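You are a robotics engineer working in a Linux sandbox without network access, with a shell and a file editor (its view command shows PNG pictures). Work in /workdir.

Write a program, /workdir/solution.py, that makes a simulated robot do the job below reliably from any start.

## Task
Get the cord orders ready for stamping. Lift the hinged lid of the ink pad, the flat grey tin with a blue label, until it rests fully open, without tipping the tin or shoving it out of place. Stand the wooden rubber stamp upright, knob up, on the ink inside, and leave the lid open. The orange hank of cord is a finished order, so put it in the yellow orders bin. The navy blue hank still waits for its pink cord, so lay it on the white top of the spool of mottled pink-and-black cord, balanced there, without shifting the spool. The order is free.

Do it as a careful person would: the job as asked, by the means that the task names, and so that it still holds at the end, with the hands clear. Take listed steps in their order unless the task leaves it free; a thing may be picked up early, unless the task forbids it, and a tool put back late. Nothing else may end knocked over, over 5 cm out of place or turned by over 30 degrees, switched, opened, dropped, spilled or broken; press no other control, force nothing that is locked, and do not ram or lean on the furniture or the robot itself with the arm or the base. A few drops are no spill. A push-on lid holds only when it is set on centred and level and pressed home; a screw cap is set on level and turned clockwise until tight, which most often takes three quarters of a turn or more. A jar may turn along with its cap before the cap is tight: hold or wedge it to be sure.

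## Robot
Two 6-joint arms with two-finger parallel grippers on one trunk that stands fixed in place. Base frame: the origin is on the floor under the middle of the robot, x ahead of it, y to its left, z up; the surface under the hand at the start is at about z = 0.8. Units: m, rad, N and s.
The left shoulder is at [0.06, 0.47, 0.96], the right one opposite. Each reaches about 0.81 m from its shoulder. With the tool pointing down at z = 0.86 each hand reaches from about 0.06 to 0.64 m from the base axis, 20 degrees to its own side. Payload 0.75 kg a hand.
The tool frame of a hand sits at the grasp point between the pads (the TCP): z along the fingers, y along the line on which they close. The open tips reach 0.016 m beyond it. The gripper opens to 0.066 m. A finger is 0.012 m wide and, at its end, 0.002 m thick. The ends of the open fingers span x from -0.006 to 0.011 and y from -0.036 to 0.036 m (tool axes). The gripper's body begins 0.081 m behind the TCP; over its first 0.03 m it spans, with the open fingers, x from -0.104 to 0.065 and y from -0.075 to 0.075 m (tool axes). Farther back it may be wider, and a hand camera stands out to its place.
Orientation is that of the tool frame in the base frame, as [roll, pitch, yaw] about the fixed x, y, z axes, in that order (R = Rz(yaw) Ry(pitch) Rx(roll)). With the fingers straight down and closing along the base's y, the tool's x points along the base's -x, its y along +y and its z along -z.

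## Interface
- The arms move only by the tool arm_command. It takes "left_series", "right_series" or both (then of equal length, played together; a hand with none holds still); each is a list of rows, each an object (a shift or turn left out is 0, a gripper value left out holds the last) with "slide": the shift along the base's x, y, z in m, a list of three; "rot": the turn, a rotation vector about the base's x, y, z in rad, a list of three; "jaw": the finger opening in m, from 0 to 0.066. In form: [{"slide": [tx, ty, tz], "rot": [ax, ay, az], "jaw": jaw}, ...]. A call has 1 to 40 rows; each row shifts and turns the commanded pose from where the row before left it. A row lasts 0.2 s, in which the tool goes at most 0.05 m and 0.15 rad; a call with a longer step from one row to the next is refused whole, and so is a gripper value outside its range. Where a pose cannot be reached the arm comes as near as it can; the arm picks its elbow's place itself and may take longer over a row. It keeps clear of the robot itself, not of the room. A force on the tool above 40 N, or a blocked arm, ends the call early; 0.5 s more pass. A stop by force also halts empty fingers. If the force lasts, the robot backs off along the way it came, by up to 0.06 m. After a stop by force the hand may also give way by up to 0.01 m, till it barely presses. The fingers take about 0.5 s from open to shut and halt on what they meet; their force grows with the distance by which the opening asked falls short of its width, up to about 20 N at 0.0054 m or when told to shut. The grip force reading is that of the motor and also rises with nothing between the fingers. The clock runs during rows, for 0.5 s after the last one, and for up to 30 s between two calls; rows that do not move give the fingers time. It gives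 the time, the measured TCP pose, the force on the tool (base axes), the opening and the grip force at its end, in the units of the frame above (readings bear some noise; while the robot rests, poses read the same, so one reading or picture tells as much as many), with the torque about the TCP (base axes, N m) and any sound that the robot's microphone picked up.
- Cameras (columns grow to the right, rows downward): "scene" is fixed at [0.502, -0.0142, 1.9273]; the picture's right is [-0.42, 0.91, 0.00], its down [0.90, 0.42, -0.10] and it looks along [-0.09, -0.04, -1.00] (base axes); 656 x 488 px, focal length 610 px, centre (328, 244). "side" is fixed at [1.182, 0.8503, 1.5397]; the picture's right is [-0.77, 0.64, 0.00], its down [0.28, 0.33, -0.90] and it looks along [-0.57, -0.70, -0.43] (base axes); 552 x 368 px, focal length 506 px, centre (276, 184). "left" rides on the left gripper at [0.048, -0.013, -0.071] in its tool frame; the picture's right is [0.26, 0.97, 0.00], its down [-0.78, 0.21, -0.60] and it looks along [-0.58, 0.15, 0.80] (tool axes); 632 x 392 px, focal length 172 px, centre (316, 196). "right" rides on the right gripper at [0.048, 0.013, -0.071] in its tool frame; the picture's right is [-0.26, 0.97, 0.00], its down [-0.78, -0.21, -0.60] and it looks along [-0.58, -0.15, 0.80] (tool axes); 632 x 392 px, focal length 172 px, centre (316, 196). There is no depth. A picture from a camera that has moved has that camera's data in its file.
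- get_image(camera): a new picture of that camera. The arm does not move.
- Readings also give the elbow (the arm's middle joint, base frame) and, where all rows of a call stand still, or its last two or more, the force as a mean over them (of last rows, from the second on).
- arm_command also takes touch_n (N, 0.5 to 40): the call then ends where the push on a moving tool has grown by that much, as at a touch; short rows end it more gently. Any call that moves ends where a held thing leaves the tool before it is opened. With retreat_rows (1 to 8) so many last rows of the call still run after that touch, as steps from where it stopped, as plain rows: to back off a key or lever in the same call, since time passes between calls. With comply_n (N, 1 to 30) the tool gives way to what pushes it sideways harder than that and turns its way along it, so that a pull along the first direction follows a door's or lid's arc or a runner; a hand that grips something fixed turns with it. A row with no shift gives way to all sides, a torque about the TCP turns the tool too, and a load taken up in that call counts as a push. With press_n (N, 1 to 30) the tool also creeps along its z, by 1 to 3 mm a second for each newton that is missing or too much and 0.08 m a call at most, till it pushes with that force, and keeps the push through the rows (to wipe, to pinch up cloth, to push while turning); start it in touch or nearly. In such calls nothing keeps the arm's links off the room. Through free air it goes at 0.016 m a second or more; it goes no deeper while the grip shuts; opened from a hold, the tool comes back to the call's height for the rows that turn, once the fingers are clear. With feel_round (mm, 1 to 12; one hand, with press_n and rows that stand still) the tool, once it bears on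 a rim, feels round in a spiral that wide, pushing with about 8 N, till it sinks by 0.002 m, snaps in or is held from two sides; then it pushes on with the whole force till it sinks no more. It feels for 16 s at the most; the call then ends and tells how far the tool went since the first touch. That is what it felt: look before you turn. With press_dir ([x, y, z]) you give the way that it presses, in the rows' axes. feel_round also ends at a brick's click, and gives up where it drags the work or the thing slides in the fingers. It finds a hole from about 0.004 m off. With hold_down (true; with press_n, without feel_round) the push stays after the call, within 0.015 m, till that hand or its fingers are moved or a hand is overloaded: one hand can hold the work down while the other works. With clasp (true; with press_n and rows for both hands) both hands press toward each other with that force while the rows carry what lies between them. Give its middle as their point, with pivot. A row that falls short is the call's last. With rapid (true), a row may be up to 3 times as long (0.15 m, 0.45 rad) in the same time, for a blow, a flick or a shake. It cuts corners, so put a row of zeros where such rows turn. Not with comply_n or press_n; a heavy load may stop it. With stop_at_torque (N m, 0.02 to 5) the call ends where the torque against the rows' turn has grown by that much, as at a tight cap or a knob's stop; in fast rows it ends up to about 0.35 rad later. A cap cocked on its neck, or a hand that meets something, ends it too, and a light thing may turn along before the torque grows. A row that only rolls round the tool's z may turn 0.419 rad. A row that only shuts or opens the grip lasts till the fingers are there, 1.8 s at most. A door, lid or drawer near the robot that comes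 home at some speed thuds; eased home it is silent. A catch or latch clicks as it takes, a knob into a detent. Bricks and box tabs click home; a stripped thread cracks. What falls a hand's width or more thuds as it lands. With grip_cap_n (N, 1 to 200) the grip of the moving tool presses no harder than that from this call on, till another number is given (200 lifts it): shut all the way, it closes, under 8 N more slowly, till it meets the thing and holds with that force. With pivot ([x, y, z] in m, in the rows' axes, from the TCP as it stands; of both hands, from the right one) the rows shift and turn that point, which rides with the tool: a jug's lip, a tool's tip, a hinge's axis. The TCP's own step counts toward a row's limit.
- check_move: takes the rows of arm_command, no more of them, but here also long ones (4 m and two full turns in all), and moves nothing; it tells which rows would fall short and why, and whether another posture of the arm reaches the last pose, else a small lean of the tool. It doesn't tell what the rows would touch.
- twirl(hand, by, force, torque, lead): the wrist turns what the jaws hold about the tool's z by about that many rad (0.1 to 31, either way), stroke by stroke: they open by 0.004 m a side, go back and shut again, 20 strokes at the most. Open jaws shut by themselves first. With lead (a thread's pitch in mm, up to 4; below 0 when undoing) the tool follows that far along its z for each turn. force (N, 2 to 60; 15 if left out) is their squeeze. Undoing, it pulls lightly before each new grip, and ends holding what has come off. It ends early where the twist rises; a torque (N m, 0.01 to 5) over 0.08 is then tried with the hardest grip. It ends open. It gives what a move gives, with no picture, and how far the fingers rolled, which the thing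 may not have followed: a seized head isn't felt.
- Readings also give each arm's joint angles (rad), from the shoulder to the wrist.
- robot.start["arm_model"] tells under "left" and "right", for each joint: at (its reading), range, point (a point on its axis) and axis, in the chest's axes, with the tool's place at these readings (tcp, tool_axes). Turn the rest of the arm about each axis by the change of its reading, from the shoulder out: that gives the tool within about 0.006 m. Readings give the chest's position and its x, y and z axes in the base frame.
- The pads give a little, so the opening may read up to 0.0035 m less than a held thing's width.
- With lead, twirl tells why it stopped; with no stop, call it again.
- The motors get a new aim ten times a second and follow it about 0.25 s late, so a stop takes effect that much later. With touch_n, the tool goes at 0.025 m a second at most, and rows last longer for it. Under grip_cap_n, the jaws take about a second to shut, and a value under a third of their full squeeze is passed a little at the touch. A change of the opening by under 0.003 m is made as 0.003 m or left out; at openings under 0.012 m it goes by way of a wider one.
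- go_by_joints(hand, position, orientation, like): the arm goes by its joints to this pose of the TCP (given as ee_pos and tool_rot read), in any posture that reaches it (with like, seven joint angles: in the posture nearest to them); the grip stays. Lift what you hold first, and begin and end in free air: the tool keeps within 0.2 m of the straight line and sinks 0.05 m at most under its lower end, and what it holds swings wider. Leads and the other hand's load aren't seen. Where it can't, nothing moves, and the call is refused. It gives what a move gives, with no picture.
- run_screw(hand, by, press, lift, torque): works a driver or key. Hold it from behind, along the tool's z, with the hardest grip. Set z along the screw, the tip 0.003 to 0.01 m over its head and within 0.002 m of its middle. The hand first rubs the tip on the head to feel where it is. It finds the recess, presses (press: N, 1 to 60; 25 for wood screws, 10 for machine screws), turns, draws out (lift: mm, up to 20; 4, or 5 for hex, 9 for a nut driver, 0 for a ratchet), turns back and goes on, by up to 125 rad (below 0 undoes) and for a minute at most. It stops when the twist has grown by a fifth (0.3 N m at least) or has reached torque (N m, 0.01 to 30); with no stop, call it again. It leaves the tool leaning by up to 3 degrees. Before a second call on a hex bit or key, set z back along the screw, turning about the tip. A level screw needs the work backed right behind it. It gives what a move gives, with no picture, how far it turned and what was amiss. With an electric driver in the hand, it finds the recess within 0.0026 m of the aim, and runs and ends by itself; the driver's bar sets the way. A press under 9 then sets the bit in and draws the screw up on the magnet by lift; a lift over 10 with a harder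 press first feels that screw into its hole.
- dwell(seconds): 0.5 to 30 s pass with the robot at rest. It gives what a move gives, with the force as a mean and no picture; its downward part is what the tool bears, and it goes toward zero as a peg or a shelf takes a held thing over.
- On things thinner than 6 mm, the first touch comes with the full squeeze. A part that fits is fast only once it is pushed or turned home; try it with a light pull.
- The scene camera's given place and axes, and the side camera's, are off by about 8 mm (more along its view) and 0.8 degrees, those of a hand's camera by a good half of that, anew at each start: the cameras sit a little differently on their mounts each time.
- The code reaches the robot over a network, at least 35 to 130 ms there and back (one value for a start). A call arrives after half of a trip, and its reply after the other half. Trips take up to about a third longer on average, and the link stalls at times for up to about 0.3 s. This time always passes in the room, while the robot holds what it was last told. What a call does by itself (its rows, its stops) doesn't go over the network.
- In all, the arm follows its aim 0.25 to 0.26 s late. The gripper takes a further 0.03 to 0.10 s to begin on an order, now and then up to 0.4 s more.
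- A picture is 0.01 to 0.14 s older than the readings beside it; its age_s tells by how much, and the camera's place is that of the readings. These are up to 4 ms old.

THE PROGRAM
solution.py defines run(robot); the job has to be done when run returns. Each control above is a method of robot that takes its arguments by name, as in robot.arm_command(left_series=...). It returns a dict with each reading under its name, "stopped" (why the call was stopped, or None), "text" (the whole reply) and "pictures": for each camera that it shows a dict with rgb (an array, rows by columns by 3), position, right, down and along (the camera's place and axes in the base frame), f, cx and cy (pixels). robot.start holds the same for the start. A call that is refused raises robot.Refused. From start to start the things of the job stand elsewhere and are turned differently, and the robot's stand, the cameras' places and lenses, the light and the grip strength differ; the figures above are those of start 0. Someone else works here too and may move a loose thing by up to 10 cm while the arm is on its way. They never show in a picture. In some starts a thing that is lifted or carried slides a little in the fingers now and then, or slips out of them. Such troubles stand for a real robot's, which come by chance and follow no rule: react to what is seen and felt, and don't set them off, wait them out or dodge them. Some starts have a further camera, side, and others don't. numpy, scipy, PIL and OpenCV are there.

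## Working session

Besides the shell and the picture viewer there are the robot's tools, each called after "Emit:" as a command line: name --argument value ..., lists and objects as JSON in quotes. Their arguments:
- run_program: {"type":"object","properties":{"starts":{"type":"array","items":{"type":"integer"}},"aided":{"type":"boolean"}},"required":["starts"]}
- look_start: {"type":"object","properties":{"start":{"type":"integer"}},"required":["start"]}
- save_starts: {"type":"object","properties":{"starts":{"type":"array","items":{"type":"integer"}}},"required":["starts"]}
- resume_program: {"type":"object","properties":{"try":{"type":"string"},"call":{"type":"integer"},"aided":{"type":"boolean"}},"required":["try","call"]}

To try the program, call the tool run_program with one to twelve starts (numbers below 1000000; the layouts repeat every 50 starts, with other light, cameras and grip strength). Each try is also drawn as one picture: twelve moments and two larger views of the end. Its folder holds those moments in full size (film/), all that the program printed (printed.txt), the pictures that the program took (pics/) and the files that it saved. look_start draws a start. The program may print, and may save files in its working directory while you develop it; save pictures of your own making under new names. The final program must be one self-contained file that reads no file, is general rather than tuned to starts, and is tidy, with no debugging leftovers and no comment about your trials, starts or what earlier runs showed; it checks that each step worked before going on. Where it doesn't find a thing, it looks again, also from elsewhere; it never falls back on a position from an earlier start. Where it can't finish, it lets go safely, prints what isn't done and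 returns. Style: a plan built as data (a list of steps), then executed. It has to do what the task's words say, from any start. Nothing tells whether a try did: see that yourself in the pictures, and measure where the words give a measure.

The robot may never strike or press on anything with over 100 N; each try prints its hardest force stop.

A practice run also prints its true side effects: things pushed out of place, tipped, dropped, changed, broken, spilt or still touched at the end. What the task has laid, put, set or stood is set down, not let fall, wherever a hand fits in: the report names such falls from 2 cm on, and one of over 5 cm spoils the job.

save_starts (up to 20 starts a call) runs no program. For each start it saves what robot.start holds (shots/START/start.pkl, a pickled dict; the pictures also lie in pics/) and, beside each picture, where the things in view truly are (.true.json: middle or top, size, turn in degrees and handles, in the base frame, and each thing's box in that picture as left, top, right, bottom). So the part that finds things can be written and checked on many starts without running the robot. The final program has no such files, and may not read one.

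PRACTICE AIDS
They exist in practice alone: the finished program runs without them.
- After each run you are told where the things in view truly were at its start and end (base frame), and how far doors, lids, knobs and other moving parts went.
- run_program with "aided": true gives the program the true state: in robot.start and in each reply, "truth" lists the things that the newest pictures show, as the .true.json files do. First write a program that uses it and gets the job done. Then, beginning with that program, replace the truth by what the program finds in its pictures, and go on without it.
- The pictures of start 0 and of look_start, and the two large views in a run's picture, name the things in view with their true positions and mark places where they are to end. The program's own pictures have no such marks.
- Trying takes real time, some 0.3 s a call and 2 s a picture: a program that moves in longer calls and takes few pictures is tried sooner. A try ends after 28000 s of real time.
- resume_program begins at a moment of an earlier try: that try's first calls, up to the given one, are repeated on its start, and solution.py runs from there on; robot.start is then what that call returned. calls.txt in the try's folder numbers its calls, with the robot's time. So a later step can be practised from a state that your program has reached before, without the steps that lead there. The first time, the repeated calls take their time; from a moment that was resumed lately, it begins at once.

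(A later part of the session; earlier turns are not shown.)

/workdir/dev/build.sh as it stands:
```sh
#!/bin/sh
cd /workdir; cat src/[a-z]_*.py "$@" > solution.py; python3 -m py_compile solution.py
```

View /workdir/runs/037_start39/film.png

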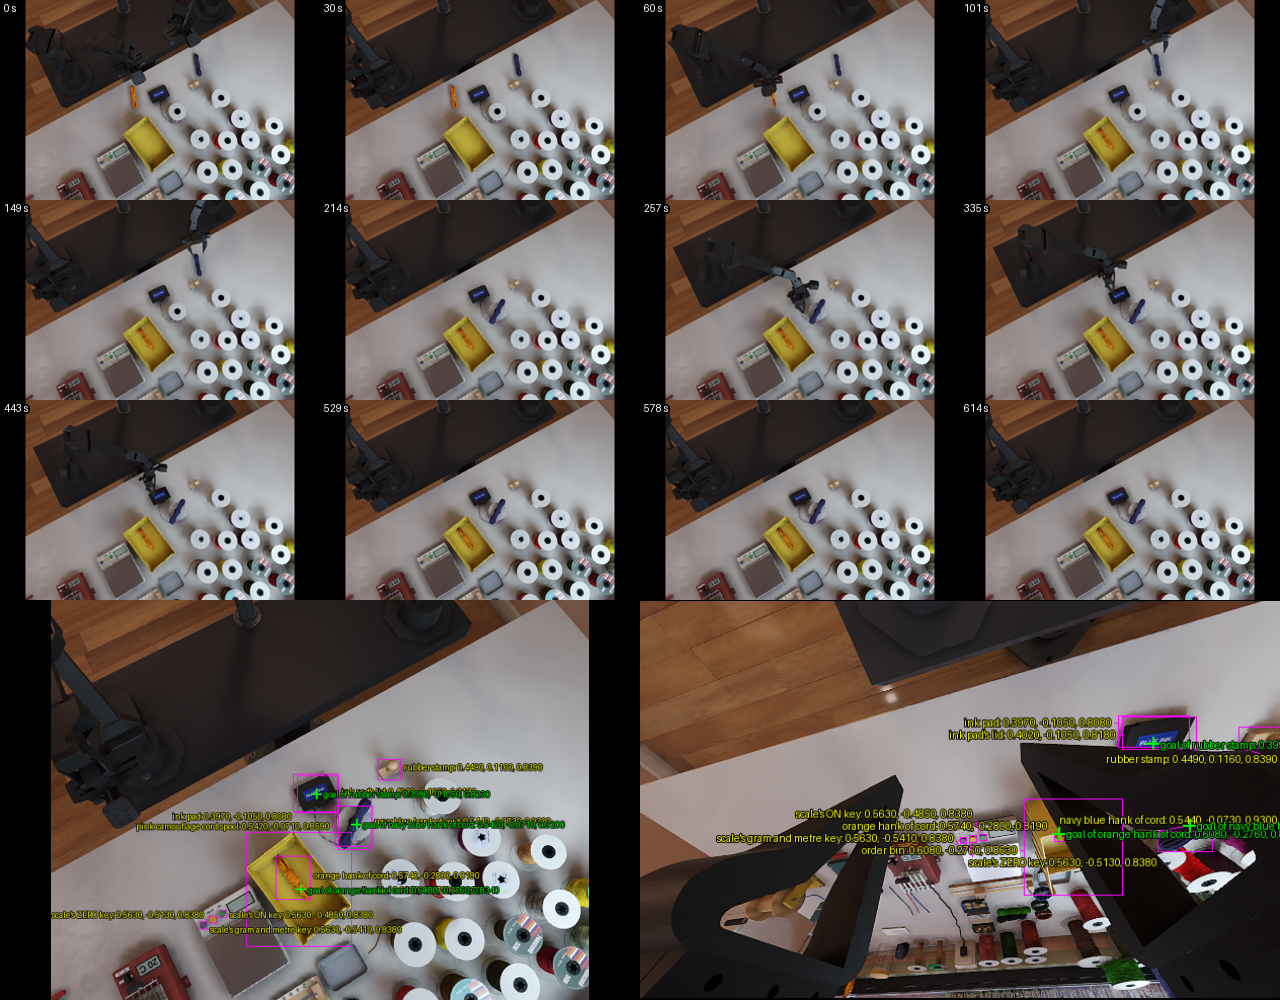

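View /workdir/runs/037_start42/film.png

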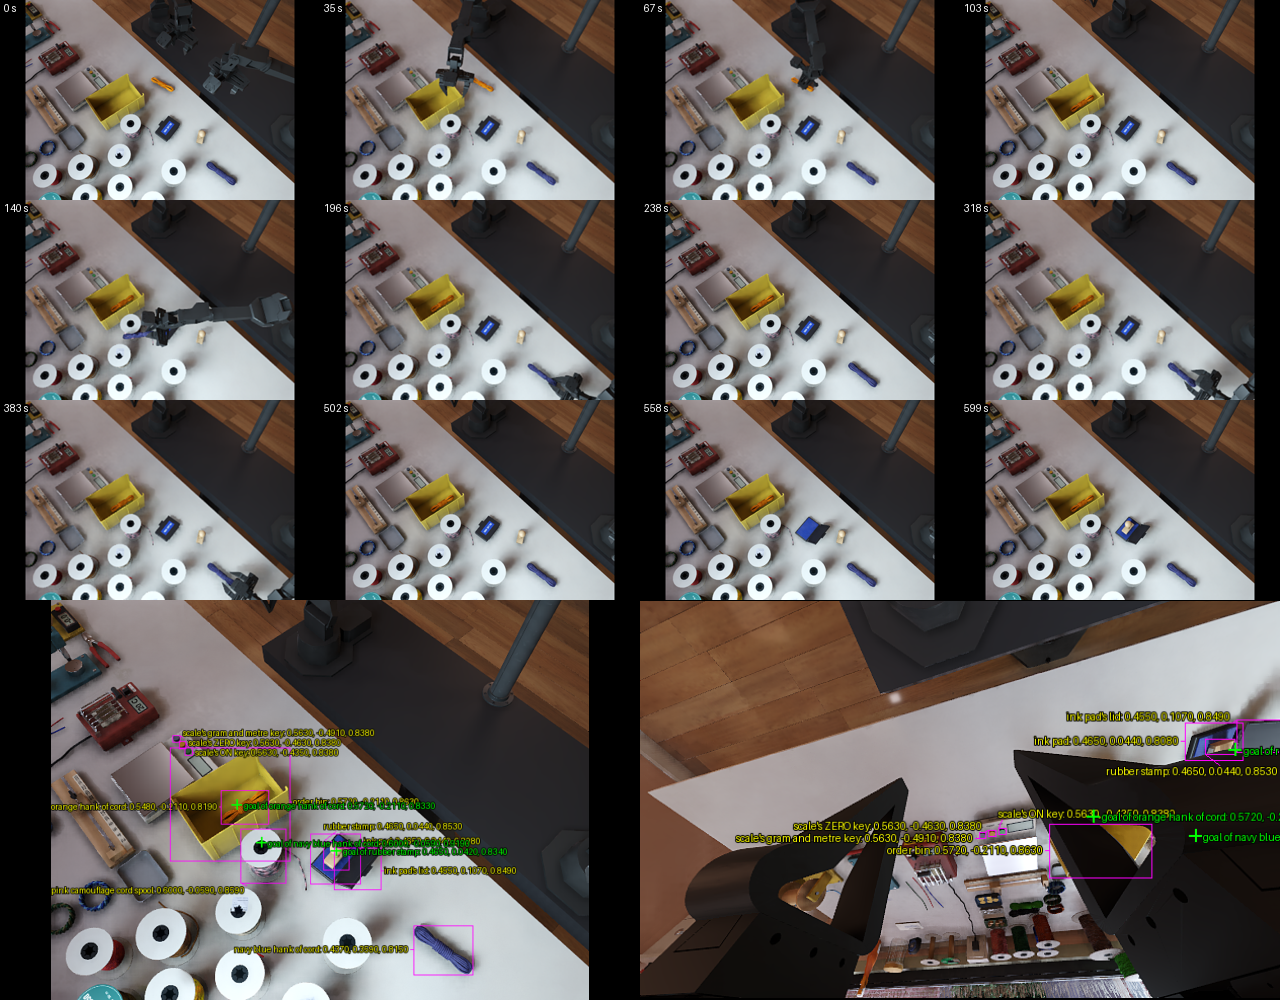

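View /workdir/runs/037_start40/film.png

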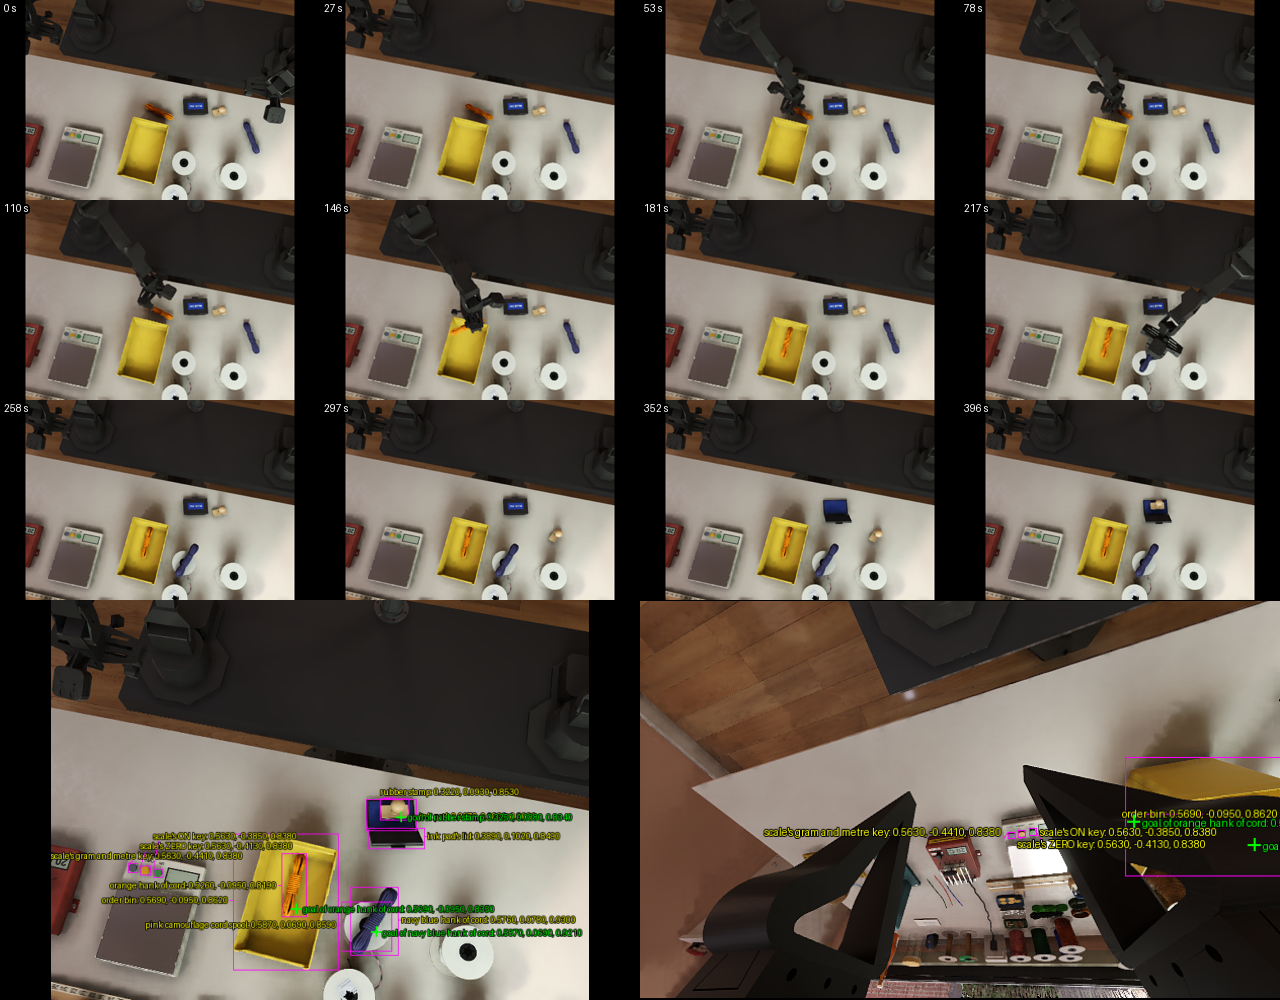

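```bash
cd /workdir && ls dev src runs/037_start39 && cat dev/x_log.py && cat dev/n.sh && head -20 runs/037_start39/calls.txt
```

```text
dev:
T.py
arm0.py
base0.py
build.sh
calib.py
crop.py
ed.py
finger.py
kin0.py
lib0.py
lib1.py
lib2.py
lib3.py
mkset.py
mont.py
n.sh
p_plays.py
plot.py
shots.py
sum.py
t_carry.py
t_col.py
t_fall.py
t_fric.py
t_handlid.py
t_hank.py
t_held.py
t_lid.py
t_lidread.py
t_lie.py
t_look.py
t_map.py
t_mc.py
t_models.py
t_pink.py
t_plan.py
t_push.py
t_res.py
t_set.py
t_slide.py
t_survey.py
t_swing.py
tab.py
tinfit.py
v1.py
v_hank.py
v_held.py
v_look.py
v_look2.py
v_swing.py
vis0.py
vis1.py
x_aided.py
x_aided1.py
x_drop.py
x_fric.py
x_lid.py
x_log.py
x_over.py
x_res.py
x_slip.py

runs/037_start39:
calls.txt
film
film.png
pics
printed.txt
solution.py

src:
a_head.py
b_geom.py
c_kin.py
d_lidplan.py
e_carryplan.py
f_vision.py
g_survey.py
h_arm.py
i_job.py


import pickle,time,traceback
np.set_printoptions(precision=3,suppress=True,linewidth=170)
LOG=[]; SHOTS=[]; TRUE={}
def note(*a): LOG.append(' '.join(str(x) for x in a)); open('notes.txt','w').write('\n'.join(LOG)+'\n')
TN={'ink pad':'tin','rubber stamp':'stamp','orange hank of cord':'orange','navy blue hank of cord':'navy','order bin':'bin','pink camouflage cord spool':'pink'}
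def take_truth(o):
    T=o.get('truth') or []
    for t in (T['things'] if isinstance(T,dict) else T): TRUE[t['name']]=t
def picture(self,camera):
    o=self.robot.get_image(camera=camera); take_truth(o); return o['pictures'][camera]
Link.picture=picture
_cmd=Link.command
def command(self,hand,rows,**k):
    s=_cmd(self,hand,rows,**k); r=self.reading
    if s or rows[0].get('jaw',1)<.06 or r.get('sound'): note('   cmd',hand,round(rows[0].get('jaw',-1),3),k or '','->',(s or '')[:70],'pos',r[hand+'_ee_pos'],'w',r[hand+'_grip_width'],'F',r[hand+'_contact_force'],r.get('sound') or '')
    FORCES.append((r[hand+'_joint angles'][3],float(np.linalg.norm(r[hand+'_contact_force']))))
    return s
FORCES=[]
Link.command=command
def keep(tag,view,arm=None,**k):
    SHOTS.append(dict(tag=tag,rgb=view.rgb.astype(np.uint8),pos=view.pos,rot=view.rot,focal=view.focal,centre=view.centre,free=view.free>0,true=dict(TRUE),tool=arm and arm.forward(arm.q),hand=arm and arm.hand,mount=arm and arm.mount,width=arm and arm.width,**k))
_settle=Fit.settle
def settle(self,*a):
    global LAST
    LAST=_settle(self,*a); return LAST
Fit.settle=settle
_locate=Job.locate
def locate(self,arm,name,view,radius,doubt=None):
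    held=self.held and self.held.plan
    keep(name,view,arm,load=held and held.load,grasp=held and (held.grasp.pos,held.grasp.rot),held=self.held and self.held.name,thing=dict(vars(self.things[name])),rise=arm.rise,twist=arm.twist,radius=radius)
    try: return _locate(self,arm,name,view,radius,doubt)
    finally: x,q,n=LAST; note('  look#%d'%(len(SHOTS)-1),arm.hand[0],name,np.round(x[:3]*1e3).astype(int),np.round(x[3:]/DEG).astype(int),'q%.2f n%d w%.4f'%(q,n,arm.width))
Job.locate=locate
_hold=Job.check_hold
def check_hold(self,name,plan):
    v=plan.arm.view(); keep('held',v,plan.arm,held=name,grasp=(plan.grasp.pos,plan.grasp.rot),rise=plan.arm.rise,twist=plan.arm.twist)
    note('  held#%d w%.4f'%(len(SHOTS)-1,plan.arm.width)); _hold(self,name,plan)
Job.check_hold=check_hold
PLAYS=[]
_play=Arm.play
def play(self,path,**k):
    q0,lead0=self.q,self.lead; lead,mark=lead0,q0
    for q in path:
        moving=np.abs(q-mark)>0.0015; lead,mark=np.where(moving,np.sign(q-mark)*self.friction(q),lead),np.where(moving,q,mark)
    try: r=_play(self,path,**k)
    except Setback: r=True; raise
    finally: PLAYS.append(dict(hand=self.hand,q0=q0,lead0=lead0,path=np.array(path),lead=lead,q1=self.q,stopped=r,opts=k,width=self.width,F=self.link.reading[self.hand+'_contact_force'],line=len(LOG)))
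    return r
Arm.play=play
_pink=pinkness
def pinkness(v,s): p=_pink(v,s); note('  pinkness %.2f'%p); SHOTS[-1].update(cam=(v.pos,v.rot),spool=s.pos); return p
_ft=find_things
def find_things(view,*a): keep('scene',view); return _ft(view,*a)
_survey=Job.survey
def survey(self):
    _survey(self); o=''
    for n,k in TN.items():
        t=self.things.get(k); u=TRUE.get(n)
        if t is None: o+=' %s?'%k
        elif u: o+=' %s(%d,%d,%d)%+d%+d'%(k[:2],*np.round(np.array(u['centre'])*1e3),*np.round((t.pos[:2]-u['centre'][:2])*1e3))+('T%d'%u['tilt'] if u.get('tilt',0)>3 else '')
        else: o+=' %s(%d,%d,%d)'%(k[:2],*np.round(t.pos*1e3))
    note('survey#%d t%d'%(len(SHOTS)-1,self.link.reading['time_s'])+o,'lid %.0f/%s'%(self.things['tin'].lid/DEG if 'tin' in self.things else -1,TRUE.get("ink pad's lid",{}).get('now')),'S%d'%len(self.spools))
Job.survey=survey
def attempt(action,*a):
    try: action(*a)
    except Setback as s:
        note('SETBACK',s); print('Setback:',s); return False
    return True
for _s in PLAN:
    def _act(job,f=_s.act,aim=_s.aim): note('==',aim); f(job)
    _s.act=_act
_run=run
def run(robot):
    try: _run(robot)
    except BaseException: note('CRASH',traceback.format_exc()); raise
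    finally: pickle.dump(SHOTS,open('shots.pkl','wb')); pickle.dump(PLAYS,open('plays.pkl','wb'))
_arc=Job.follow_arc
def follow_arc(self,arm,way,start,end,stride):
    _arc(self,arm,way,start,end,stride)
    if end>LID_OPEN and TRUE:
        keep('swing',arm.view(),arm,thing=dict(vars(self.things['tin'])),rise=arm.rise,twist=arm.twist,angle=end); note('   end of swing lid',TRUE.get("ink pad's lid",{}).get('now'),'tilt',TRUE.get('ink pad',{}).get('tilt'))
Job.follow_arc=follow_arc
#!/bin/sh
# short notes
sed -e 's/The move stopped[^ ]*//; s/{.touch_n.: 3.5} -> .* pos/TOUCH pos/; s/  -> / /; s/   cmd/  /; s/left/L/; s/right/R/' -e 's/, /,/g' /workdir/runs/$1/notes.txt | cut -c1-${2:-170}
1 6.8 s arm_command
2 7.6 s arm_command
3 7.7 s get_image
4 12.8 s arm_command
5 13.6 s arm_command
6 13.7 s get_image
7 13.9 s get_image
8 24.0 s arm_command
9 24.1 s get_image
10 29.7 s arm_command
11 29.8 s get_image
12 44.3 s arm_command
13 44.4 s get_image
14 49.5 s arm_command
15 49.6 s get_image
16 50.9 s arm_command
17 51.6 s arm_command
18 53.0 s arm_command
19 54.7 s arm_command
20 55.5 s arm_command
```

```bash
cd /workdir && cp solution.py dev/sol_037.py && cp -r src src_037 && sh dev/build.sh dev/x_log.py && tail -3 solution.py
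```

```text
    if end>LID_OPEN and TRUE:
        keep('swing',arm.view(),arm,thing=dict(vars(self.things['tin'])),rise=arm.rise,twist=arm.twist,angle=end); note('   end of swing lid',TRUE.get("ink pad's lid",{}).get('now'),'tilt',TRUE.get('ink pad',{}).get('tilt'))
Job.follow_arc=follow_arc
```

Emit:
run_program --starts '[39,40,42,44]' --aided true

```text
start 39: the program ran to its end; ended at 537 s after 282 calls; force stops 0; side effects: none; picture: runs/038_start39/film.png
truly, at the start (base frame, m): ink pad's lid middle [0.393, -0.093, 0.818], turned to -0.0 degrees (shut 0.0, open 130.0); rubber stamp middle [0.449, 0.116, 0.839], turned 88.0 degrees; ink pad middle [0.388, -0.093, 0.808], turned 85.0 degrees; orange hank of cord middle [0.331, -0.226, 0.815], turned 158.0 degrees; order bin middle [0.608, -0.276, 0.862], turned 98.0 degrees; navy blue hank of cord middle [0.352, 0.201, 0.815], turned -24.0 degrees; pink camouflage cord spool middle [0.542, -0.071, 0.859], turned 172.0 degrees; pink camouflage cord end middle [0.513, -0.119, 0.804]; white cord spool middle [0.597, 0.166, 0.856], turned -90.0 degrees
truly, at the end (base frame, m): ink pad's lid middle [0.402, -0.105, 0.818], turned to -0.0 degrees (shut 0.0, open 130.0); rubber stamp middle [0.449, 0.116, 0.839], turned 88.0 degrees; ink pad middle [0.396, -0.105, 0.808], turned 85.0 degrees; orange hank of cord middle [0.573, -0.281, 0.819], turned -173.0 degrees; order bin middle [0.608, -0.276, 0.863], turned 98.0 degrees; navy blue hank of cord middle [0.539, -0.072, 0.93], turned -57.0 degrees; pink camouflage cord spool middle [0.542, -0.071, 0.859], turned 172.0 degrees; scale's ON key middle [0.563, -0.485, 0.838], slid to -0.0 (shut 0.0, open 0.004); scale's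 ZERO key middle [0.563, -0.513, 0.838], slid to -0.0 (shut 0.0, open 0.004); scale's gram and metre key middle [0.563, -0.541, 0.838], slid to -0.0 (shut 0.0, open 0.004)
truly, parts that move: ink pad's lid turns from 0 (shut) to 130 (open) degrees: -0 at the start, -0 to -0 on the way, -0 at the end; scale's ON key slides from 0 (shut) to 4 (open) mm: -0 at the start, -0 to -0 on the way, -0 at the end; scale's ZERO key slides from 0 (shut) to 4 (open) mm: -0 at the start, -0 to -0 on the way, -0 at the end; scale's gram and metre key slides from 0 (shut) to 4 (open) mm: -0 at the start, -0 to -0 on the way, -0 at the end; scale pan slides from -2 (shut) to 8 (open) mm: -0 at the start, -0 to -0 on the way, -0 at the end
Setback: the tin is not where it was seen
Not done: the ink pad's lid rests fully open
Not done: the stamp stands on the ink

start 40: the program ran to its end; ended at 308 s after 164 calls; force stops 3, the hardest at 40 N; side effects: none; picture: runs/038_start40/film.png
truly, at the start (base frame, m): ink pad's lid middle [0.32, 0.086, 0.818], turned to -0.0 degrees (shut 0.0, open 130.0); rubber stamp middle [0.326, 0.198, 0.839], turned 118.0 degrees; ink pad middle [0.325, 0.087, 0.808], turned -77.0 degrees; orange hank of cord middle [0.381, -0.071, 0.815], turned -106.0 degrees; order bin middle [0.569, -0.095, 0.862], turned 88.0 degrees; navy blue hank of cord middle [0.414, 0.35, 0.815], turned -153.0 degrees; pink camouflage cord spool middle [0.587, 0.069, 0.859], turned -126.0 degrees; white cord spool middle [0.597, 0.266, 0.856], turned -90.0 degrees; scale's gram and metre key middle [0.563, -0.441, 0.838], slid to -0.0 (shut 0.0, open 0.004); scale's ZERO key middle [0.563, -0.413, 0.838], slid to -0.0 (shut 0.0,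 open 0.004); scale's ON key middle [0.563, -0.385, 0.838], slid to -0.0 (shut 0.0, open 0.004)
truly, at the end (base frame, m): ink pad's lid middle [0.388, 0.102, 0.849], turned to 130.0 degrees (shut 0.0, open 130.0); rubber stamp middle [0.32, 0.09, 0.853], turned 104.0 degrees; ink pad middle [0.327, 0.088, 0.808], turned -77.0 degrees; orange hank of cord middle [0.524, -0.095, 0.819], turned 178.0 degrees; order bin middle [0.569, -0.095, 0.862], turned 88.0 degrees; navy blue hank of cord middle [0.575, 0.072, 0.93], turned 156.0 degrees; pink camouflage cord spool middle [0.586, 0.067, 0.859], turned -126.0 degrees; scale's gram and metre key middle [0.563, -0.441, 0.838], slid to -0.0 (shut 0.0, open 0.004); scale's ZERO key middle [0.563, -0.413, 0.838], slid to -0.0 (shut 0.0, open 0.004); scale's ON key middle [0.563, -0.385, 0.838], slid to -0.0 (shut 0.0, open 0.004)
truly, parts that move: ink pad's lid turns from 0 (shut) to 130 (open) degrees: -0 at the start, -0 to 130 on the way, 130 at the end; scale's gram and metre key slides from 0 (shut) to 4 (open) mm: -0 at the start, -0 to -0 on the way, -0 at the end; scale's ZERO key slides from 0 (shut) to 4 (open) mm: -0 at the start, -0 to -0 on the way, -0 at the end; scale's ON key slides from 0 (shut) to 4 (open) mm: -0 at the start, -0 to -0 on the way, -0 at the end; scale pan slides from -2 (shut) to 8 (open) mm: -0 at the start, -0 to -0 on the way, -0 at the end; sealer's switch slides from 0 (shut) to 16 (open) mm: 0 at the start, 0 to 0 on the way, 0 at the end
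Setback: the right arm stopped: stopped in row 4 (right hand): the force on the tool passed its limit at 40 N (the readings are from after the stop); the commanded pose is now the measured one
Setback: the right arm stopped: stopped in row 4 (right hand): the force on the tool passed its limit at 40 N (the readings are from after the stop); the commanded pose is now the measured one
Setback: the stamp may have been moved
All done.

start 42: the program ran to its end; ended at 630 s after 333 calls; force stops 1, the hardest at 40 N; side effects: none; picture: runs/038_start42/film.png
truly, at the start (base frame, m): ink pad's lid middle [0.467, 0.039, 0.818], turned to -0.0 degrees (shut 0.0, open 130.0); rubber stamp middle [0.378, 0.179, 0.839], turned 32.0 degrees; ink pad middle [0.466, 0.044, 0.808], turned 10.0 degrees; orange hank of cord middle [0.319, -0.159, 0.815], turned 105.0 degrees; order bin middle [0.572, -0.211, 0.862], turned -95.0 degrees; navy blue hank of cord middle [0.433, 0.354, 0.815], turned -80.0 degrees; pink camouflage cord spool middle [0.6, -0.059, 0.859], turned 81.0 degrees; white cord spool middle [0.597, 0.216, 0.856], turned -90.0 degrees; pink camouflage cord end middle [0.553, -0.029, 0.804]
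truly, at the end (base frame, m): ink pad's lid middle [0.456, 0.107, 0.849], turned to 130.0 degrees (shut 0.0, open 130.0); rubber stamp middle [0.465, 0.043, 0.853], turned 9.0 degrees; ink pad middle [0.466, 0.045, 0.808], turned 9.0 degrees; orange hank of cord middle [0.564, -0.21, 0.819], turned 176.0 degrees; order bin middle [0.572, -0.211, 0.863], turned -95.0 degrees; navy blue hank of cord middle [0.441, 0.357, 0.815], turned -73.0 degrees; pink camouflage cord spool middle [0.6, -0.059, 0.859], turned 81.0 degrees; scale's ZERO key middle [0.563, -0.463, 0.838], slid to -0.0 (shut 0.0, open 0.004); scale's gram and metre key middle [0.563, -0.491, 0.838], slid to -0.0 (shut 0.0, open 0.004); scale's ON key middle [0.563, -0.435, 0.838], slid to -0.0 (shut 0.0, open 0.004)
truly, parts that move: ink pad's lid turns from 0 (shut) to 130 (open) degrees: -0 at the start, -0 to 130 on the way, 130 at the end; scale's ZERO key slides from 0 (shut) to 4 (open) mm: -0 at the start, -0 to -0 on the way, -0 at the end; scale's gram and metre key slides from 0 (shut) to 4 (open) mm: -0 at the start, -0 to -0 on the way, -0 at the end; scale's ON key slides from 0 (shut) to 4 (open) mm: -0 at the start, -0 to -0 on the way, -0 at the end; scale pan slides from -2 (shut) to 8 (open) mm: -0 at the start, -0 to -0 on the way, -0 at the end
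Setback: the orange may have been moved
Setback: the pink is not where it was seen
Setback: the pink is not where it was seen
Setback: the pink is not where it was seen
Setback: the pink is not where it was seen
Setback: the pink is not where it was seen
Setback: the pink is not where it was seen
Setback: the left arm stopped: stopped in row 3 (left hand): the force on the tool passed its limit at 40 N (the readings are from after the stop); the commanded pose is now the measured one
Not done: the navy hank lies on the pink spool

start 44: the program ran to its end; ended at 458 s after 222 calls; force stops 0; side effects: none; picture: runs/038_start44/film.png
truly, at the start (base frame, m): ink pad's lid middle [0.278, 0.084, 0.818], turned to -0.0 degrees (shut 0.0, open 130.0); rubber stamp middle [0.317, 0.22, 0.839], turned 37.0 degrees; ink pad middle [0.276, 0.079, 0.808], turned 164.0 degrees; orange hank of cord middle [0.333, -0.111, 0.815], turned -160.0 degrees; order bin middle [0.646, -0.145, 0.862], turned -8.0 degrees; navy blue hank of cord middle [0.458, 0.338, 0.815], turned 140.0 degrees; pink camouflage cord spool middle [0.548, 0.129, 0.859], turned -179.0 degrees; pink camouflage cord end middle [0.527, 0.077, 0.804]; white cord spool middle [0.597, 0.266, 0.856], turned -90.0 degrees
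truly, at the end (base frame, m): ink pad's lid middle [0.259, 0.017, 0.849], turned to 129.9 degrees (shut 0.0, open 130.0); rubber stamp middle [0.276, 0.084, 0.853], turned -14.0 degrees; ink pad middle [0.276, 0.078, 0.808], turned 165.0 degrees; orange hank of cord middle [0.651, -0.187, 0.819], turned -96.0 degrees; order bin middle [0.646, -0.145, 0.863], turned -8.0 degrees; navy blue hank of cord middle [0.546, 0.13, 0.93], turned 138.0 degrees; pink camouflage cord spool middle [0.548, 0.129, 0.859], turned -179.0 degrees; scale's gram and metre key middle [0.563, -0.441, 0.838], slid to -0.0 (shut 0.0, open 0.004); scale's ZERO key middle [0.563, -0.413, 0.838], slid to -0.0 (shut 0.0, open 0.004); scale's ON key middle [0.563, -0.385, 0.838], slid to -0.0 (shut 0.0, open 0.004)
truly, parts that move: ink pad's lid turns from 0 (shut) to 130 (open) degrees: -0 at the start, -0 to 130 on the way, 129.9 at the end; scale's gram and metre key slides from 0 (shut) to 4 (open) mm: -0 at the start, -0 to -0 on the way, -0 at the end; scale's ZERO key slides from 0 (shut) to 4 (open) mm: -0 at the start, -0 to -0 on the way, -0 at the end; scale's ON key slides from 0 (shut) to 4 (open) mm: -0 at the start, -0 to -0 on the way, -0 at the end; scale pan slides from -2 (shut) to 8 (open) mm: -0 at the start, -0 to -0 on the way, -0 at the end
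Setback: no way to put the orange down was found
All done.
```

```bash
cd /workdir && sh dev/n.sh 038_start39 150 | awk '/== the ink pad/{f=1} f' | head -70; echo ......; sh dev/n.sh 038_start40 170 | head -50
```

```text
== the ink pad's lid rests fully open
  look#17 r tin [-6  0  0] [-1 -1 -2  1] q0.80 n400 w0.0661
  look#18 r tin [0 0 0] [-1 -2 -2  0] q0.85 n476 w0.0661
  look#19 r tin [ 1 -1 -1] [-1 -2 -2 -1] q0.86 n632 w0.0661
  look#20 r tin [-4  0  2] [ 0 -1 -2 30] q0.48 n684 w0.0661
   end of swing lid -0.0 tilt 0
survey#22 t200 ti(391,-93,808)+1+4 st(449,116,839)-5+5 or(573,-281,819)-3+4 na(539,-72,930)+0+3 bi(608,-276,863)-4+2 pi(542,-71,859)-1+4 lid 0/-0.0 S2
== the ink pad's lid rests fully open
  look#23 r tin [0 0 3] [-1  0 -2  2] q0.83 n412 w0.0661
  look#24 r tin [ 0 -1 -1] [ 0 -2 -1 -1] q0.91 n480 w0.0661
  look#25 r tin [ 1  1 -1] [-1 -2 -1 -1] q0.87 n688 w0.0661
  look#26 r tin [-4 -1  2] [ 0 -1 -1 29] q0.46 n672 w0.0661
   end of swing lid -0.0 tilt 0
survey#28 t252 ti(394,-94,808)+1+5 st(449,116,839)-5+6 or(573,-281,819)-3+5 na(539,-72,930)+0+3 bi(608,-276,863)-5+2 pi(542,-71,859)-1+4 lid 0/-0.0 S2
== the ink pad's lid rests fully open
  look#29 r tin [-2 -2 -4] [ 0 -3 -1  0] q0.82 n480 w0.0661
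  look#30 r tin [ 1  1 -1] [ 0 -2 -2  0] q0.89 n488 w0.0661
  look#31 r tin [1 0 0] [-1 -1 -2  0] q0.83 n644 w0.0661
  look#32 r tin [-4 -3  4] [ 0  1  0 17] q0.47 n712 w0.0661
   end of swing lid -0.0 tilt 0
survey#34 t303 ti(397,-93,808)+0+5 st(449,116,839)-5+7 or(573,-281,819)-3+6 na(539,-72,930)-1+4 bi(608,-276,863)-5+3 pi(542,-71,859)-1+5 lid 0/-0.0 S2
== the ink pad's lid rests fully open
  look#35 r tin [-1  0  2] [ 0  0 -2  2] q0.87 n416 w0.0661
  look#36 r tin [ 0  1 -1] [-1 -2 -2  0] q0.91 n492 w0.0661
  look#37 r tin [ 1  0 -1] [-1 -2 -1 -1] q0.87 n684 w0.0661
  look#38 r tin [-3  0  3] [ 0 -1 -1 25] q0.47 n616 w0.0661
   end of swing lid -0.0 tilt 0
survey#40 t356 ti(399,-94,808)+0+5 st(449,116,839)-5+6 or(573,-281,819)-3+5 na(539,-72,930)-1+3 bi(608,-276,863)-5+2 pi(542,-71,859)-2+4 lid 0/-0.0 S2
== the ink pad's lid rests fully open
  look#41 r tin [-3 -2 -4] [ 0 -3 -1  0] q0.82 n456 w0.0661
  look#42 r tin [ 2  1 -1] [ 0 -2 -2  0] q0.89 n484 w0.0661
  look#43 r tin [ 0  0 -1] [ 0 -2 -1 -1] q0.87 n688 w0.0661
  look#44 r tin [-5 -1  2] [ 0 -1 -2 27] q0.48 n640 w0.0661
   end of swing lid -0.0 tilt 0
survey#46 t408 ti(403,-94,808)+1+5 st(449,116,839)-5+6 or(573,-281,819)-3+5 na(539,-72,930)+0+3 bi(608,-276,863)-4+2 pi(542,-71,859)-1+4 lid 0/-0.0 S2
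== the ink pad's lid rests fully open
  look#47 r tin [-3  1 -2] [-1 -3 -2  0] q0.72 n460 w0.0661
  look#48 r tin [ 4 -3 -2] [ 1 -1 -1  0] q0.89 n492 w0.0661
  look#49 r tin [-1  2 -1] [ 0 -2 -2 -1] q0.86 n688 w0.0661
  look#50 r tin [-3 -1  3] [ 0 -1 -2 26] q0.47 n644 w0.0661
   end of swing lid -0.0 tilt 0
survey#52 t459 ti(406,-94,808)+0+5 st(449,116,839)-5+6 or(573,-281,819)-3+5 na(539,-72,930)-1+3 bi(608,-276,863)-5+3 pi(542,-71,859)-2+4 lid 0/-0.0 S2
== the ink pad's lid rests fully open
  look#53 r tin [-2 -1 -4] [ 0 -3 -1  0] q0.79 n456 w0.0661
  look#54 r tin [ 1  1 -1] [ 0 -1 -2  0] q0.83 n484 w0.0661
  look#55 r tin [ 0 -1 -1] [-1 -1 -2 -1] q0.85 n620 w0.0661
  look#56 r tin [-3  0  3] [ 0  0 -1 27] q0.36 n820 w0.0661
SETBACK the tin is not where it was seen
survey#57 t501 ti(408,-94,808)-1+5 st(449,116,839)-7+6 or(573,-281,819)-5+5 na(539,-72,930)-2+3 bi(608,-276,863)-6+2 pi(542,-71,859)-3+4 lid 0/-0.0 S2
== the ink pad's lid rests fully open
  look#58 r tin [-5  2 -1] [-1  0 -1  0] q0.75 n784 w0.0661
   R 0.037  pos [0.4047,-0.0948,0.8909] w 0.037 F [-1.8,-2.7,2.2] 
   R -1 TOUCH pos [0.4092,-0.0964,0.8371] w 0.037 F [3.2,3.3,2.1] 
survey#59 t537 ti(396,-105,808)-3+3 st(449,116,839)-9+5 or(573,-281,819)-7+4 na(539,-72,930)-4+2 bi(608,-276,863)-9+1 pi(542,-71,859)-5+3 lid 0/-0.0 S
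......
survey#0 t8 ti(325,87,808)-9-20 st(326,198,839)-12-21 or(381,-71,815)-6-19 na(414,350,815)-10-21 bi(569,-95,862)-8-17 pink? lid 0/-0.0 S2
== the spool of pink-and-black cord is picked out
  look#1 l spool 1 [ 1 -1  3] [-7  7  0  0] q0.97 n288 w0.0659
  pinkness 0.87
survey#2 t26 ti(325,87,808)-10-19 st(326,198,839)-12-20 or(381,-71,815)-6-17 na(414,350,815)-11-19 bi(569,-95,862)-9-16 pi(587,69,859)-9-15 lid 0/-0.0 S2
== the orange hank lies in the yellow bin
  look#3 r orange [ -8 -16  -4] [ 2 -1 -2  0] q0.77 n420 w0.0659
  look#4 r orange [ 0  1 -1] [ 1  1 -3  0] q0.83 n440 w0.0659
   R 0.052  pos [0.3753,-0.0923,0.86] w 0.0521 F [-9.7,-12.2,1.6] 
   R -1 TOUCH pos [0.3742,-0.0933,0.8222] w 0.0519 F [1.7,1.4,2.7] 
   R 0  pos [0.3759,-0.0917,0.8272] w 0.0199 F [-3.2,-4.3,-1.1] 
  held#5 w0.0199
  held#6 w0.0199
  look#7 r bin [ 1  1 -3] [ 0 -2 -4  0] q0.94 n456 w0.0199
  held#8 w0.0199
   R -1 TOUCH pos [0.5107,-0.0992,0.8763] w 0.0199 F [-13.2,-11.1,-3.2] 
   R -1 TOUCH pos [0.5105,-0.0965,0.8619] w 0.0199 F [14.6,13.7,1.6] 
   R 0.03  pos [0.5103,-0.0976,0.8619] w 0.0298 F [-3.6,-3.2,-2.2] 
   R -1 stopped in row 4 (right hand): the force on the tool passed its limit  pos [0.5122,-0.0935,0.9485] w 0.0298 F [-14.1,-13.1,-1.9] 
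SETBACK the R arm stopped: stopped in row 4 (right hand): the force on the tool passed its limit at 40 N (the readings are from after the stop); the commanded pose is now
   R 0.044 {'grip_cap_n': 200} ->  pos [0.5125,-0.0934,0.9476] w 0.0439 F [-5.2,-5.2,2.8] 
   R -1 stopped in row 4 (right hand): the force on the tool passed its limit  pos [0.5116,-0.0936,0.9477] w 0.0439 F [14.3,12.5,7.0] 
SETBACK the R arm stopped: stopped in row 4 (right hand): the force on the tool passed its limit at 40 N (the readings are from after the stop); the commanded pose is now
   R 0.058 {'grip_cap_n': 200} ->  pos [0.5106,-0.0948,0.9488] w 0.058 F [-22.3,-20.2,-8.1] 
   R 0.066 stopped in row 1 (right hand): the force on the tool passed its limit  pos [0.5095,-0.0926,1.0339] w 0.0659 F [3.0,2.4,1.8] 
survey#9 t98 ti(325,87,808)-10-19 st(326,198,839)-12-20 or(524,-95,819)-7-16 na(414,350,815)-10-19 bi(569,-95,862)-9-16 pi(587,69,859)-9-15 lid 0/-0.0 S2
== the navy hank lies on the pink spool
  look#10 l navy [-16  -3 -14] [-2  0 10  0] q0.49 n396 w0.0659
  look#11 l navy [ 1 -3 -7] [ 2  3 12  0] q0.82 n408 w0.0659
   L 0.052  pos [0.4194,0.3319,0.8702] w 0.0521 F [-7.8,6.0,2.4] 
   L -1 TOUCH pos [0.4163,0.3372,0.8258] w 0.0515 F [-0.3,0.2,-2.5] 
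   L 0  pos [0.4168,0.334,0.8288] w 0.0198 F [-3.1,3.1,-1.1] 
  held#12 w0.0198
  held#13 w0.0198
  look#14 l pink [15  2  4] [-9  8  1  0] q1.00 n244 w0.0198
  held#15 w0.0198
   L -1 TOUCH pos [0.5748,0.0577,0.9448] w 0.0196 F [-9.9,10.1,-4.6] 
   L 0.056  pos [0.5755,0.0577,0.9384] w 0.0553 F [10.4,-8.9,11.5] 
survey#16 t150 ti(325,87,808)-10-19 st(326,198,839)-12-20 or(524,-95,819)-8-16 na(575,72,930)-5-16 bi(569,-95,862)-9-16 pi(586,67,859)-8-13 lid 0/-0.0 S2
== the stamp stands clear of the lid
  look#17 l stamp [-19 -17   5] [-4  6  8  0] q0.69 n208 w0.0657
SETBACK the stamp may have been moved
survey#18 t174 ti(325,87,808)+0-10 st(326,198,839)-3-12 or(524,-95,819)+1-8 na(575,72,930)+4-8 bi(569,-95,862)+0-7 pi(586,67,859)+2-5 lid 0/-0.0 S2
== the stamp stands clear of the lid
  look#19 l stamp [-10  -8   5] [-4  5  6  0] q0.73 n204 w0.0657
  look#20 l stamp [1 0 4] [-3  4 10  0] q0.81 n268 w0.0657
   L 0.052  pos [0.3356,0.1916,0.8902] w 0.0517 F [2.9,-2.3,-7.9] 
   L 0  pos [0.3316,0.1915,0.8547] w 0.0264 F [6.5,-6.9,-1.0] 
  held#21 w0.0264
  held#22 w0.0262
```

```bash
cd /workdir && sh dev/n.sh 038_start42 170 | head -75; echo ....; sh dev/n.sh 038_start42 170 | grep -n -B8 -A3 "stopped"; echo; sh dev/n.sh 038_start44 170 | sed -n 1,40p
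```

```text
survey#0 t13 ti(466,44,808)+5+5 st(378,179,839)+2+3 or(319,-159,815)+12+6 na(433,354,815)-2+4 bi(572,-211,862)+8+9 pink? lid 0/-0.0 S2
== the spool of pink-and-black cord is picked out
  look#1 l spool 2 [ 17   6 -11] [0 4 0 0] q0.77 n308 w0.0659
  pinkness 0.03
  look#2 r spool 1 [-12   5   2] [ 0 -1  0  0] q0.97 n264 w0.0659
  pinkness 0.69
survey#3 t42 ti(466,44,808)-1-6 st(378,179,839)-4-8 or(319,-159,815)+6-5 na(433,354,815)-7-7 bi(572,-211,862)+3-1 pi(600,-59,859)+2-2 lid 0/-0.0 S2
== the orange hank lies in the yellow bin
  look#4 r orange [-42  19   5] [1 1 2 0] q0.68 n224 w0.0659
SETBACK the orange may have been moved
survey#5 t73 ti(466,44,808)-1-6 st(378,179,839)-4-8 or(376,-185,815)+7-3 na(433,354,815)-7-7 bi(572,-211,862)+3-1 pi(600,-59,859)+2-2 lid 0/-0.0 S2
== the orange hank lies in the yellow bin
  look#6 r orange [ 5 -4 -2] [-1  0  4  0] q0.64 n380 w0.0659
  look#7 r orange [ 0  0 -1] [ 0 -1  4  0] q0.64 n432 w0.0659
   R 0.052  pos [0.3725,-0.1699,0.8569] w 0.0518 F [2.2,3.6,5.1] 
   R -1 TOUCH pos [0.3712,-0.1702,0.8254] w 0.0518 F [2.1,2.2,-2.8] 
   R -1 TOUCH pos [0.3703,-0.1702,0.8186] w 0.0511 F [-1.6,1.7,3.5] 
   R 0  pos [0.3727,-0.1678,0.8204] w 0.0187 F [-8.4,-13.0,2.9] 
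  held#8 w0.0187
  held#9 w0.0187
  look#10 r bin [-3  4 -2] [-2  0  3  0] q0.67 n472 w0.0187
  held#11 w0.0187
   R 0.03  pos [0.5592,-0.2116,0.8576] w 0.0295 F [-6.7,-1.7,-1.1] 
survey#12 t136 ti(466,44,808)-1-6 st(378,179,839)-4-8 or(564,-210,819)+4-2 na(433,354,815)-7-7 bi(572,-211,863)+3-1 pi(600,-59,859)+2-2 lid 0/-0.0 S2
== the navy hank lies on the pink spool
  look#13 l navy [ -2 -17   5] [-5 -1  1  0] q0.61 n300 w0.0659
  look#14 l navy [1 3 8] [-5  0  1  0] q0.48 n248 w0.0659
   L 0.037  pos [0.4163,0.4119,0.8477] w 0.0371 F [2.7,2.3,4.9] 
   L -1 TOUCH pos [0.4148,0.4102,0.8089] w 0.0367 F [-0.4,0.4,0.1] 
   L 0  pos [0.4169,0.41,0.8128] w 0.022 F [13.2,4.0,-3.0] 
  held#15 w0.0220
  held#16 w0.0216
  look#17 l pink [21  6  6] [0 1 3 0] q0.22 n416 w0.0216
SETBACK the pink is not where it was seen
  held#18 w0.0209
   L -1 TOUCH pos [0.4173,0.4097,0.8119] w 0.0209 F [0.7,-1.1,-0.2] 
   L 0.056  pos [0.4171,0.4098,0.8117] w 0.0558 F [4.4,2.6,-2.3] 
survey#19 t200 ti(466,44,808)+0+1 st(378,179,839)-3-1 or(564,-210,819)+4+6 na(436,358,815)-7-1 bi(572,-211,863)+3+6 pi(600,-59,859)+2+5 lid 0/-0.0 S2
== the navy hank lies on the pink spool
  look#20 l navy [  2 -10   4] [-6  2  0  0] q0.67 n324 w0.0659
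  look#21 l navy [-1  3  7] [-6  2  0  0] q0.50 n412 w0.0659
   L 0.052  pos [0.4225,0.3906,0.854] w 0.0518 F [4.8,0.9,5.5] 
   L -1 TOUCH pos [0.4239,0.3877,0.8129] w 0.0515 F [-1.5,-0.3,1.2] 
   L 0  pos [0.4247,0.3877,0.8171] w 0.0198 F [1.7,1.7,-2.3] 
  held#22 w0.0198
  held#23 w0.0194
  look#24 l pink [-1 -1  7] [-1 -1 -1  0] q0.22 n324 w0.0194
SETBACK the pink is not where it was seen
  held#25 w0.0194
   L -1 TOUCH pos [0.4236,0.3855,0.8164] w 0.0194 F [4.2,1.0,-0.8] 
   L 0.056  pos [0.4222,0.3859,0.8152] w 0.0565 F [5.6,1.7,-2.8] 
survey#26 t262 ti(466,44,808)-1+1 st(378,179,839)-4-1 or(564,-210,819)+4+6 na(435,355,815)-8-1 bi(572,-211,863)+2+6 pi(600,-59,859)+1+5 lid 0/-0.0 S2
== the navy hank lies on the pink spool
  look#27 l navy [  0 -11   5] [-6  1  0  0] q0.67 n328 w0.0659
  look#28 l navy [-3 -2  6] [-5 -4  0  0] q0.53 n396 w0.0659
   L 0.052  pos [0.4231,0.389,0.853] w 0.0518 F [0.5,1.1,4.3] 
   L -1 TOUCH pos [0.4259,0.3907,0.8195] w 0.0518 F [-3.7,-2.0,-3.4] 
   L -1 TOUCH pos [0.4248,0.3912,0.8151] w 0.0515 F [-5.9,0.3,2.7] 
   L 0  pos [0.4262,0.3902,0.8174] w 0.0202 F [5.2,2.0,-1.4] 
  held#29 w0.0202
  held#30 w0.0191
  look#31 l pink [26  2  8] [1 1 4 0] q0.28 n472 w0.0191
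SETBACK the pink is not where it was seen
  held#32 w0.0191
   L -1 TOUCH pos [0.4275,0.3906,0.8325] w 0.0191 F [-2.1,-1.0,-1.2] 
   L -1 TOUCH pos [0.4255,0.389,0.8183] w 0.0191 F [-5.2,-0.1,1.1] 
   L 0.056  pos [0.4256,0.3891,0.8182] w 0.0562 F [8.9,2.6,-1.5] 
survey#33 t330 ti(466,44,808)+1+4 st(378,179,839)-3+2 or(564,-210,819)+5+9 na(434,354,815)-7+3 bi(572,-211,863)+4+9 pi(600,-59,859)+3+8 lid 0/-0.0 S2
== the navy hank lies on the pink spool
  look#34 l navy [ 3 -7  5] [-6  1  0  0] q0.67 n324 w0.0659
  look#35 l navy [-4 -2  6] [-4 -4  0  0] q0.50 n404 w0.0659
   L 0.052  pos [0.4209,0.3872,0.8541] w 0.0518 F [4.0,1.3,5.3] 
   L -1 TOUCH pos [0.4246,0.3902,0.8157] w 0.0518 F [-3.3,-1.2,-2.8] 
   L 0  pos [0.4241,0.3883,0.8196] w 0.0198 F [9.1,3.7,-2.7] 
  held#36 w0.0198
....
101-  look#49 l navy [ 3 -9  8] [-4 -2  0  0] q0.54 n376 w0.0659
102-   L 0.052  pos [0.4211,0.3827,0.8501] w 0.0518 F [-11.3,0.6,3.7] 
103-   L -1 TOUCH pos [0.417,0.3922,0.8117] w 0.0515 F [-0.8,-1.4,-2.1] 
104-   L 0  pos [0.4175,0.3914,0.8143] w 0.0194 F [-2.5,2.2,-2.0] 
105-  held#50 w0.0194
106-  held#51 w0.0194
107-  look#52 l pink [ 2 12  8] [-3  6  0  0] q0.28 n368 w0.0194
108-SETBACK the pink is not where it was seen
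109:   L -1 stopped in row 3 (left hand): the force on the tool passed its limit a pos [0.5942,0.0203,1.0392] w 0.0194 F [-27.1,22.0,-10.9] 
110:SETBACK the L arm stopped: stopped in row 3 (left hand): the force on the tool passed its limit at 40 N (the readings are from after the stop); the commanded pose is now 
111-  held#53 w0.0191
112-   L -1 TOUCH pos [0.4168,0.3911,0.8226] w 0.0191 F [-4.5,-1.2,-1.8] 
113-   L -1 TOUCH pos [0.4178,0.3915,0.8143] w 0.0191 F [-2.0,-0.8,0.2] 

survey#0 t13 ti(276,79,808)-4+35 st(317,220,839)-5+39 or(333,-111,815)-8+29 na(458,338,815)+3+36 bi(646,-145,862)-3+24 pink? lid 0/-0.0 S2
== the spool of pink-and-black cord is picked out
  look#1 l spool 2 [-1 21  8] [2 1 1 0] q0.90 n252 w0.0660
  pinkness 0.88
survey#2 t28 ti(276,79,808)-3+14 st(317,220,839)-3+17 or(333,-111,815)-7+8 na(458,338,815)+4+15 bi(646,-145,862)-2+2 pi(548,129,859)+2+9 lid 0/-0.0 S2
== the orange hank lies in the yellow bin
  look#3 r orange [-10   7   1] [ 0  1 -1  0] q0.84 n452 w0.0660
  look#4 r orange [ 1 -1  1] [ 0  1 -1  0] q0.87 n488 w0.0660
   R 0.052  pos [0.3362,-0.1088,0.853] w 0.052 F [-8.6,-11.1,0.9] 
   R -1 TOUCH pos [0.332,-0.1099,0.8148] w 0.052 F [2.1,1.9,0.5] 
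   R 0  pos [0.3358,-0.1166,0.8144] w 0.018 F [-1.9,-4.7,11.8] 
  held#5 w0.0180
  held#6 w0.0177
   R -1 TOUCH pos [0.3572,-0.0813,0.8145] w 0.0177 F [2.0,2.3,-1.0] 
   R 0.056  pos [0.3554,-0.0832,0.8146] w 0.0558 F [-2.2,-4.0,-0.5] 
survey#7 t96 ti(276,79,808)-3+13 st(317,220,839)-4+17 or(359,-85,815)-5+9 na(458,338,815)+4+15 bi(646,-145,862)-2+3 pi(548,129,859)+2+9 lid 0/-0.0 S2
== the orange hank lies in the yellow bin
  look#8 r orange [-5  2  0] [ 0  2 -1  0] q0.83 n312 w0.0656
  look#9 r orange [-1  1  1] [ 0  3 -1  0] q0.83 n384 w0.0656
  look#10 r orange [-2 -1  0] [ 1  1 -1  0] q0.78 n476 w0.0656
   R 0.052  pos [0.3384,-0.0815,0.8562] w 0.0517 F [1.4,2.3,5.4] 
   R -1 TOUCH pos [0.3407,-0.0823,0.8212] w 0.0517 F [-2.2,-6.0,-1.2] 
   R 0  pos [0.3399,-0.0799,0.8253] w 0.019 F [6.1,10.8,-0.1] 
  held#11 w0.0190
  held#12 w0.0187
  look#13 r bin [ 5 -1  4] [ 1 -1  0  0] q0.99 n404 w0.0187
SETBACK no way to put the orange down was found
  held#14 w0.0184
   R -1 TOUCH pos [0.3401,-0.085,0.8347] w 0.0184 F [-1.3,-5.3,-1.6] 
   R -1 TOUCH pos [0.3386,-0.0836,0.8257] w 0.0184 F [1.8,3.3,-0.3] 
   R 0.056  pos [0.3381,-0.0836,0.8254] w 0.0554 F [-0.7,0.2,-0.6] 
survey#15 t182 ti(276,79,808)+0+13 st(317,220,839)+0+16 or(358,-89,815)-2+7 na(458,338,815)+8+14 bi(646,-145,862)+2+1 pi(548,129,859)+6+8 lid 0/-0.0 S2
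== the orange hank lies in the yellow bin
  look#16 r orange [ 0 10  3] [-2  3  0  0] q0.81 n388 w0.0660
  look#17 r orange [ 0 -3  3] [-2  2  0  0] q0.76 n492 w0.0660
   R 0.052  pos [0.3578,-0.091,0.85] w 0.052 F [-8.4,-9.8,1.7] 
   R -1 TOUCH pos [0.3561,-0.0892,0.8156] w 0.0524 F [6.8,7.7,5.0] 
   R 0  pos [0.3579,-0.0893,0.8185] w 0.0184 F [-6.3,-6.6,-0.8] 
  held#18 w0.0184
  held#19 w0.0184
```

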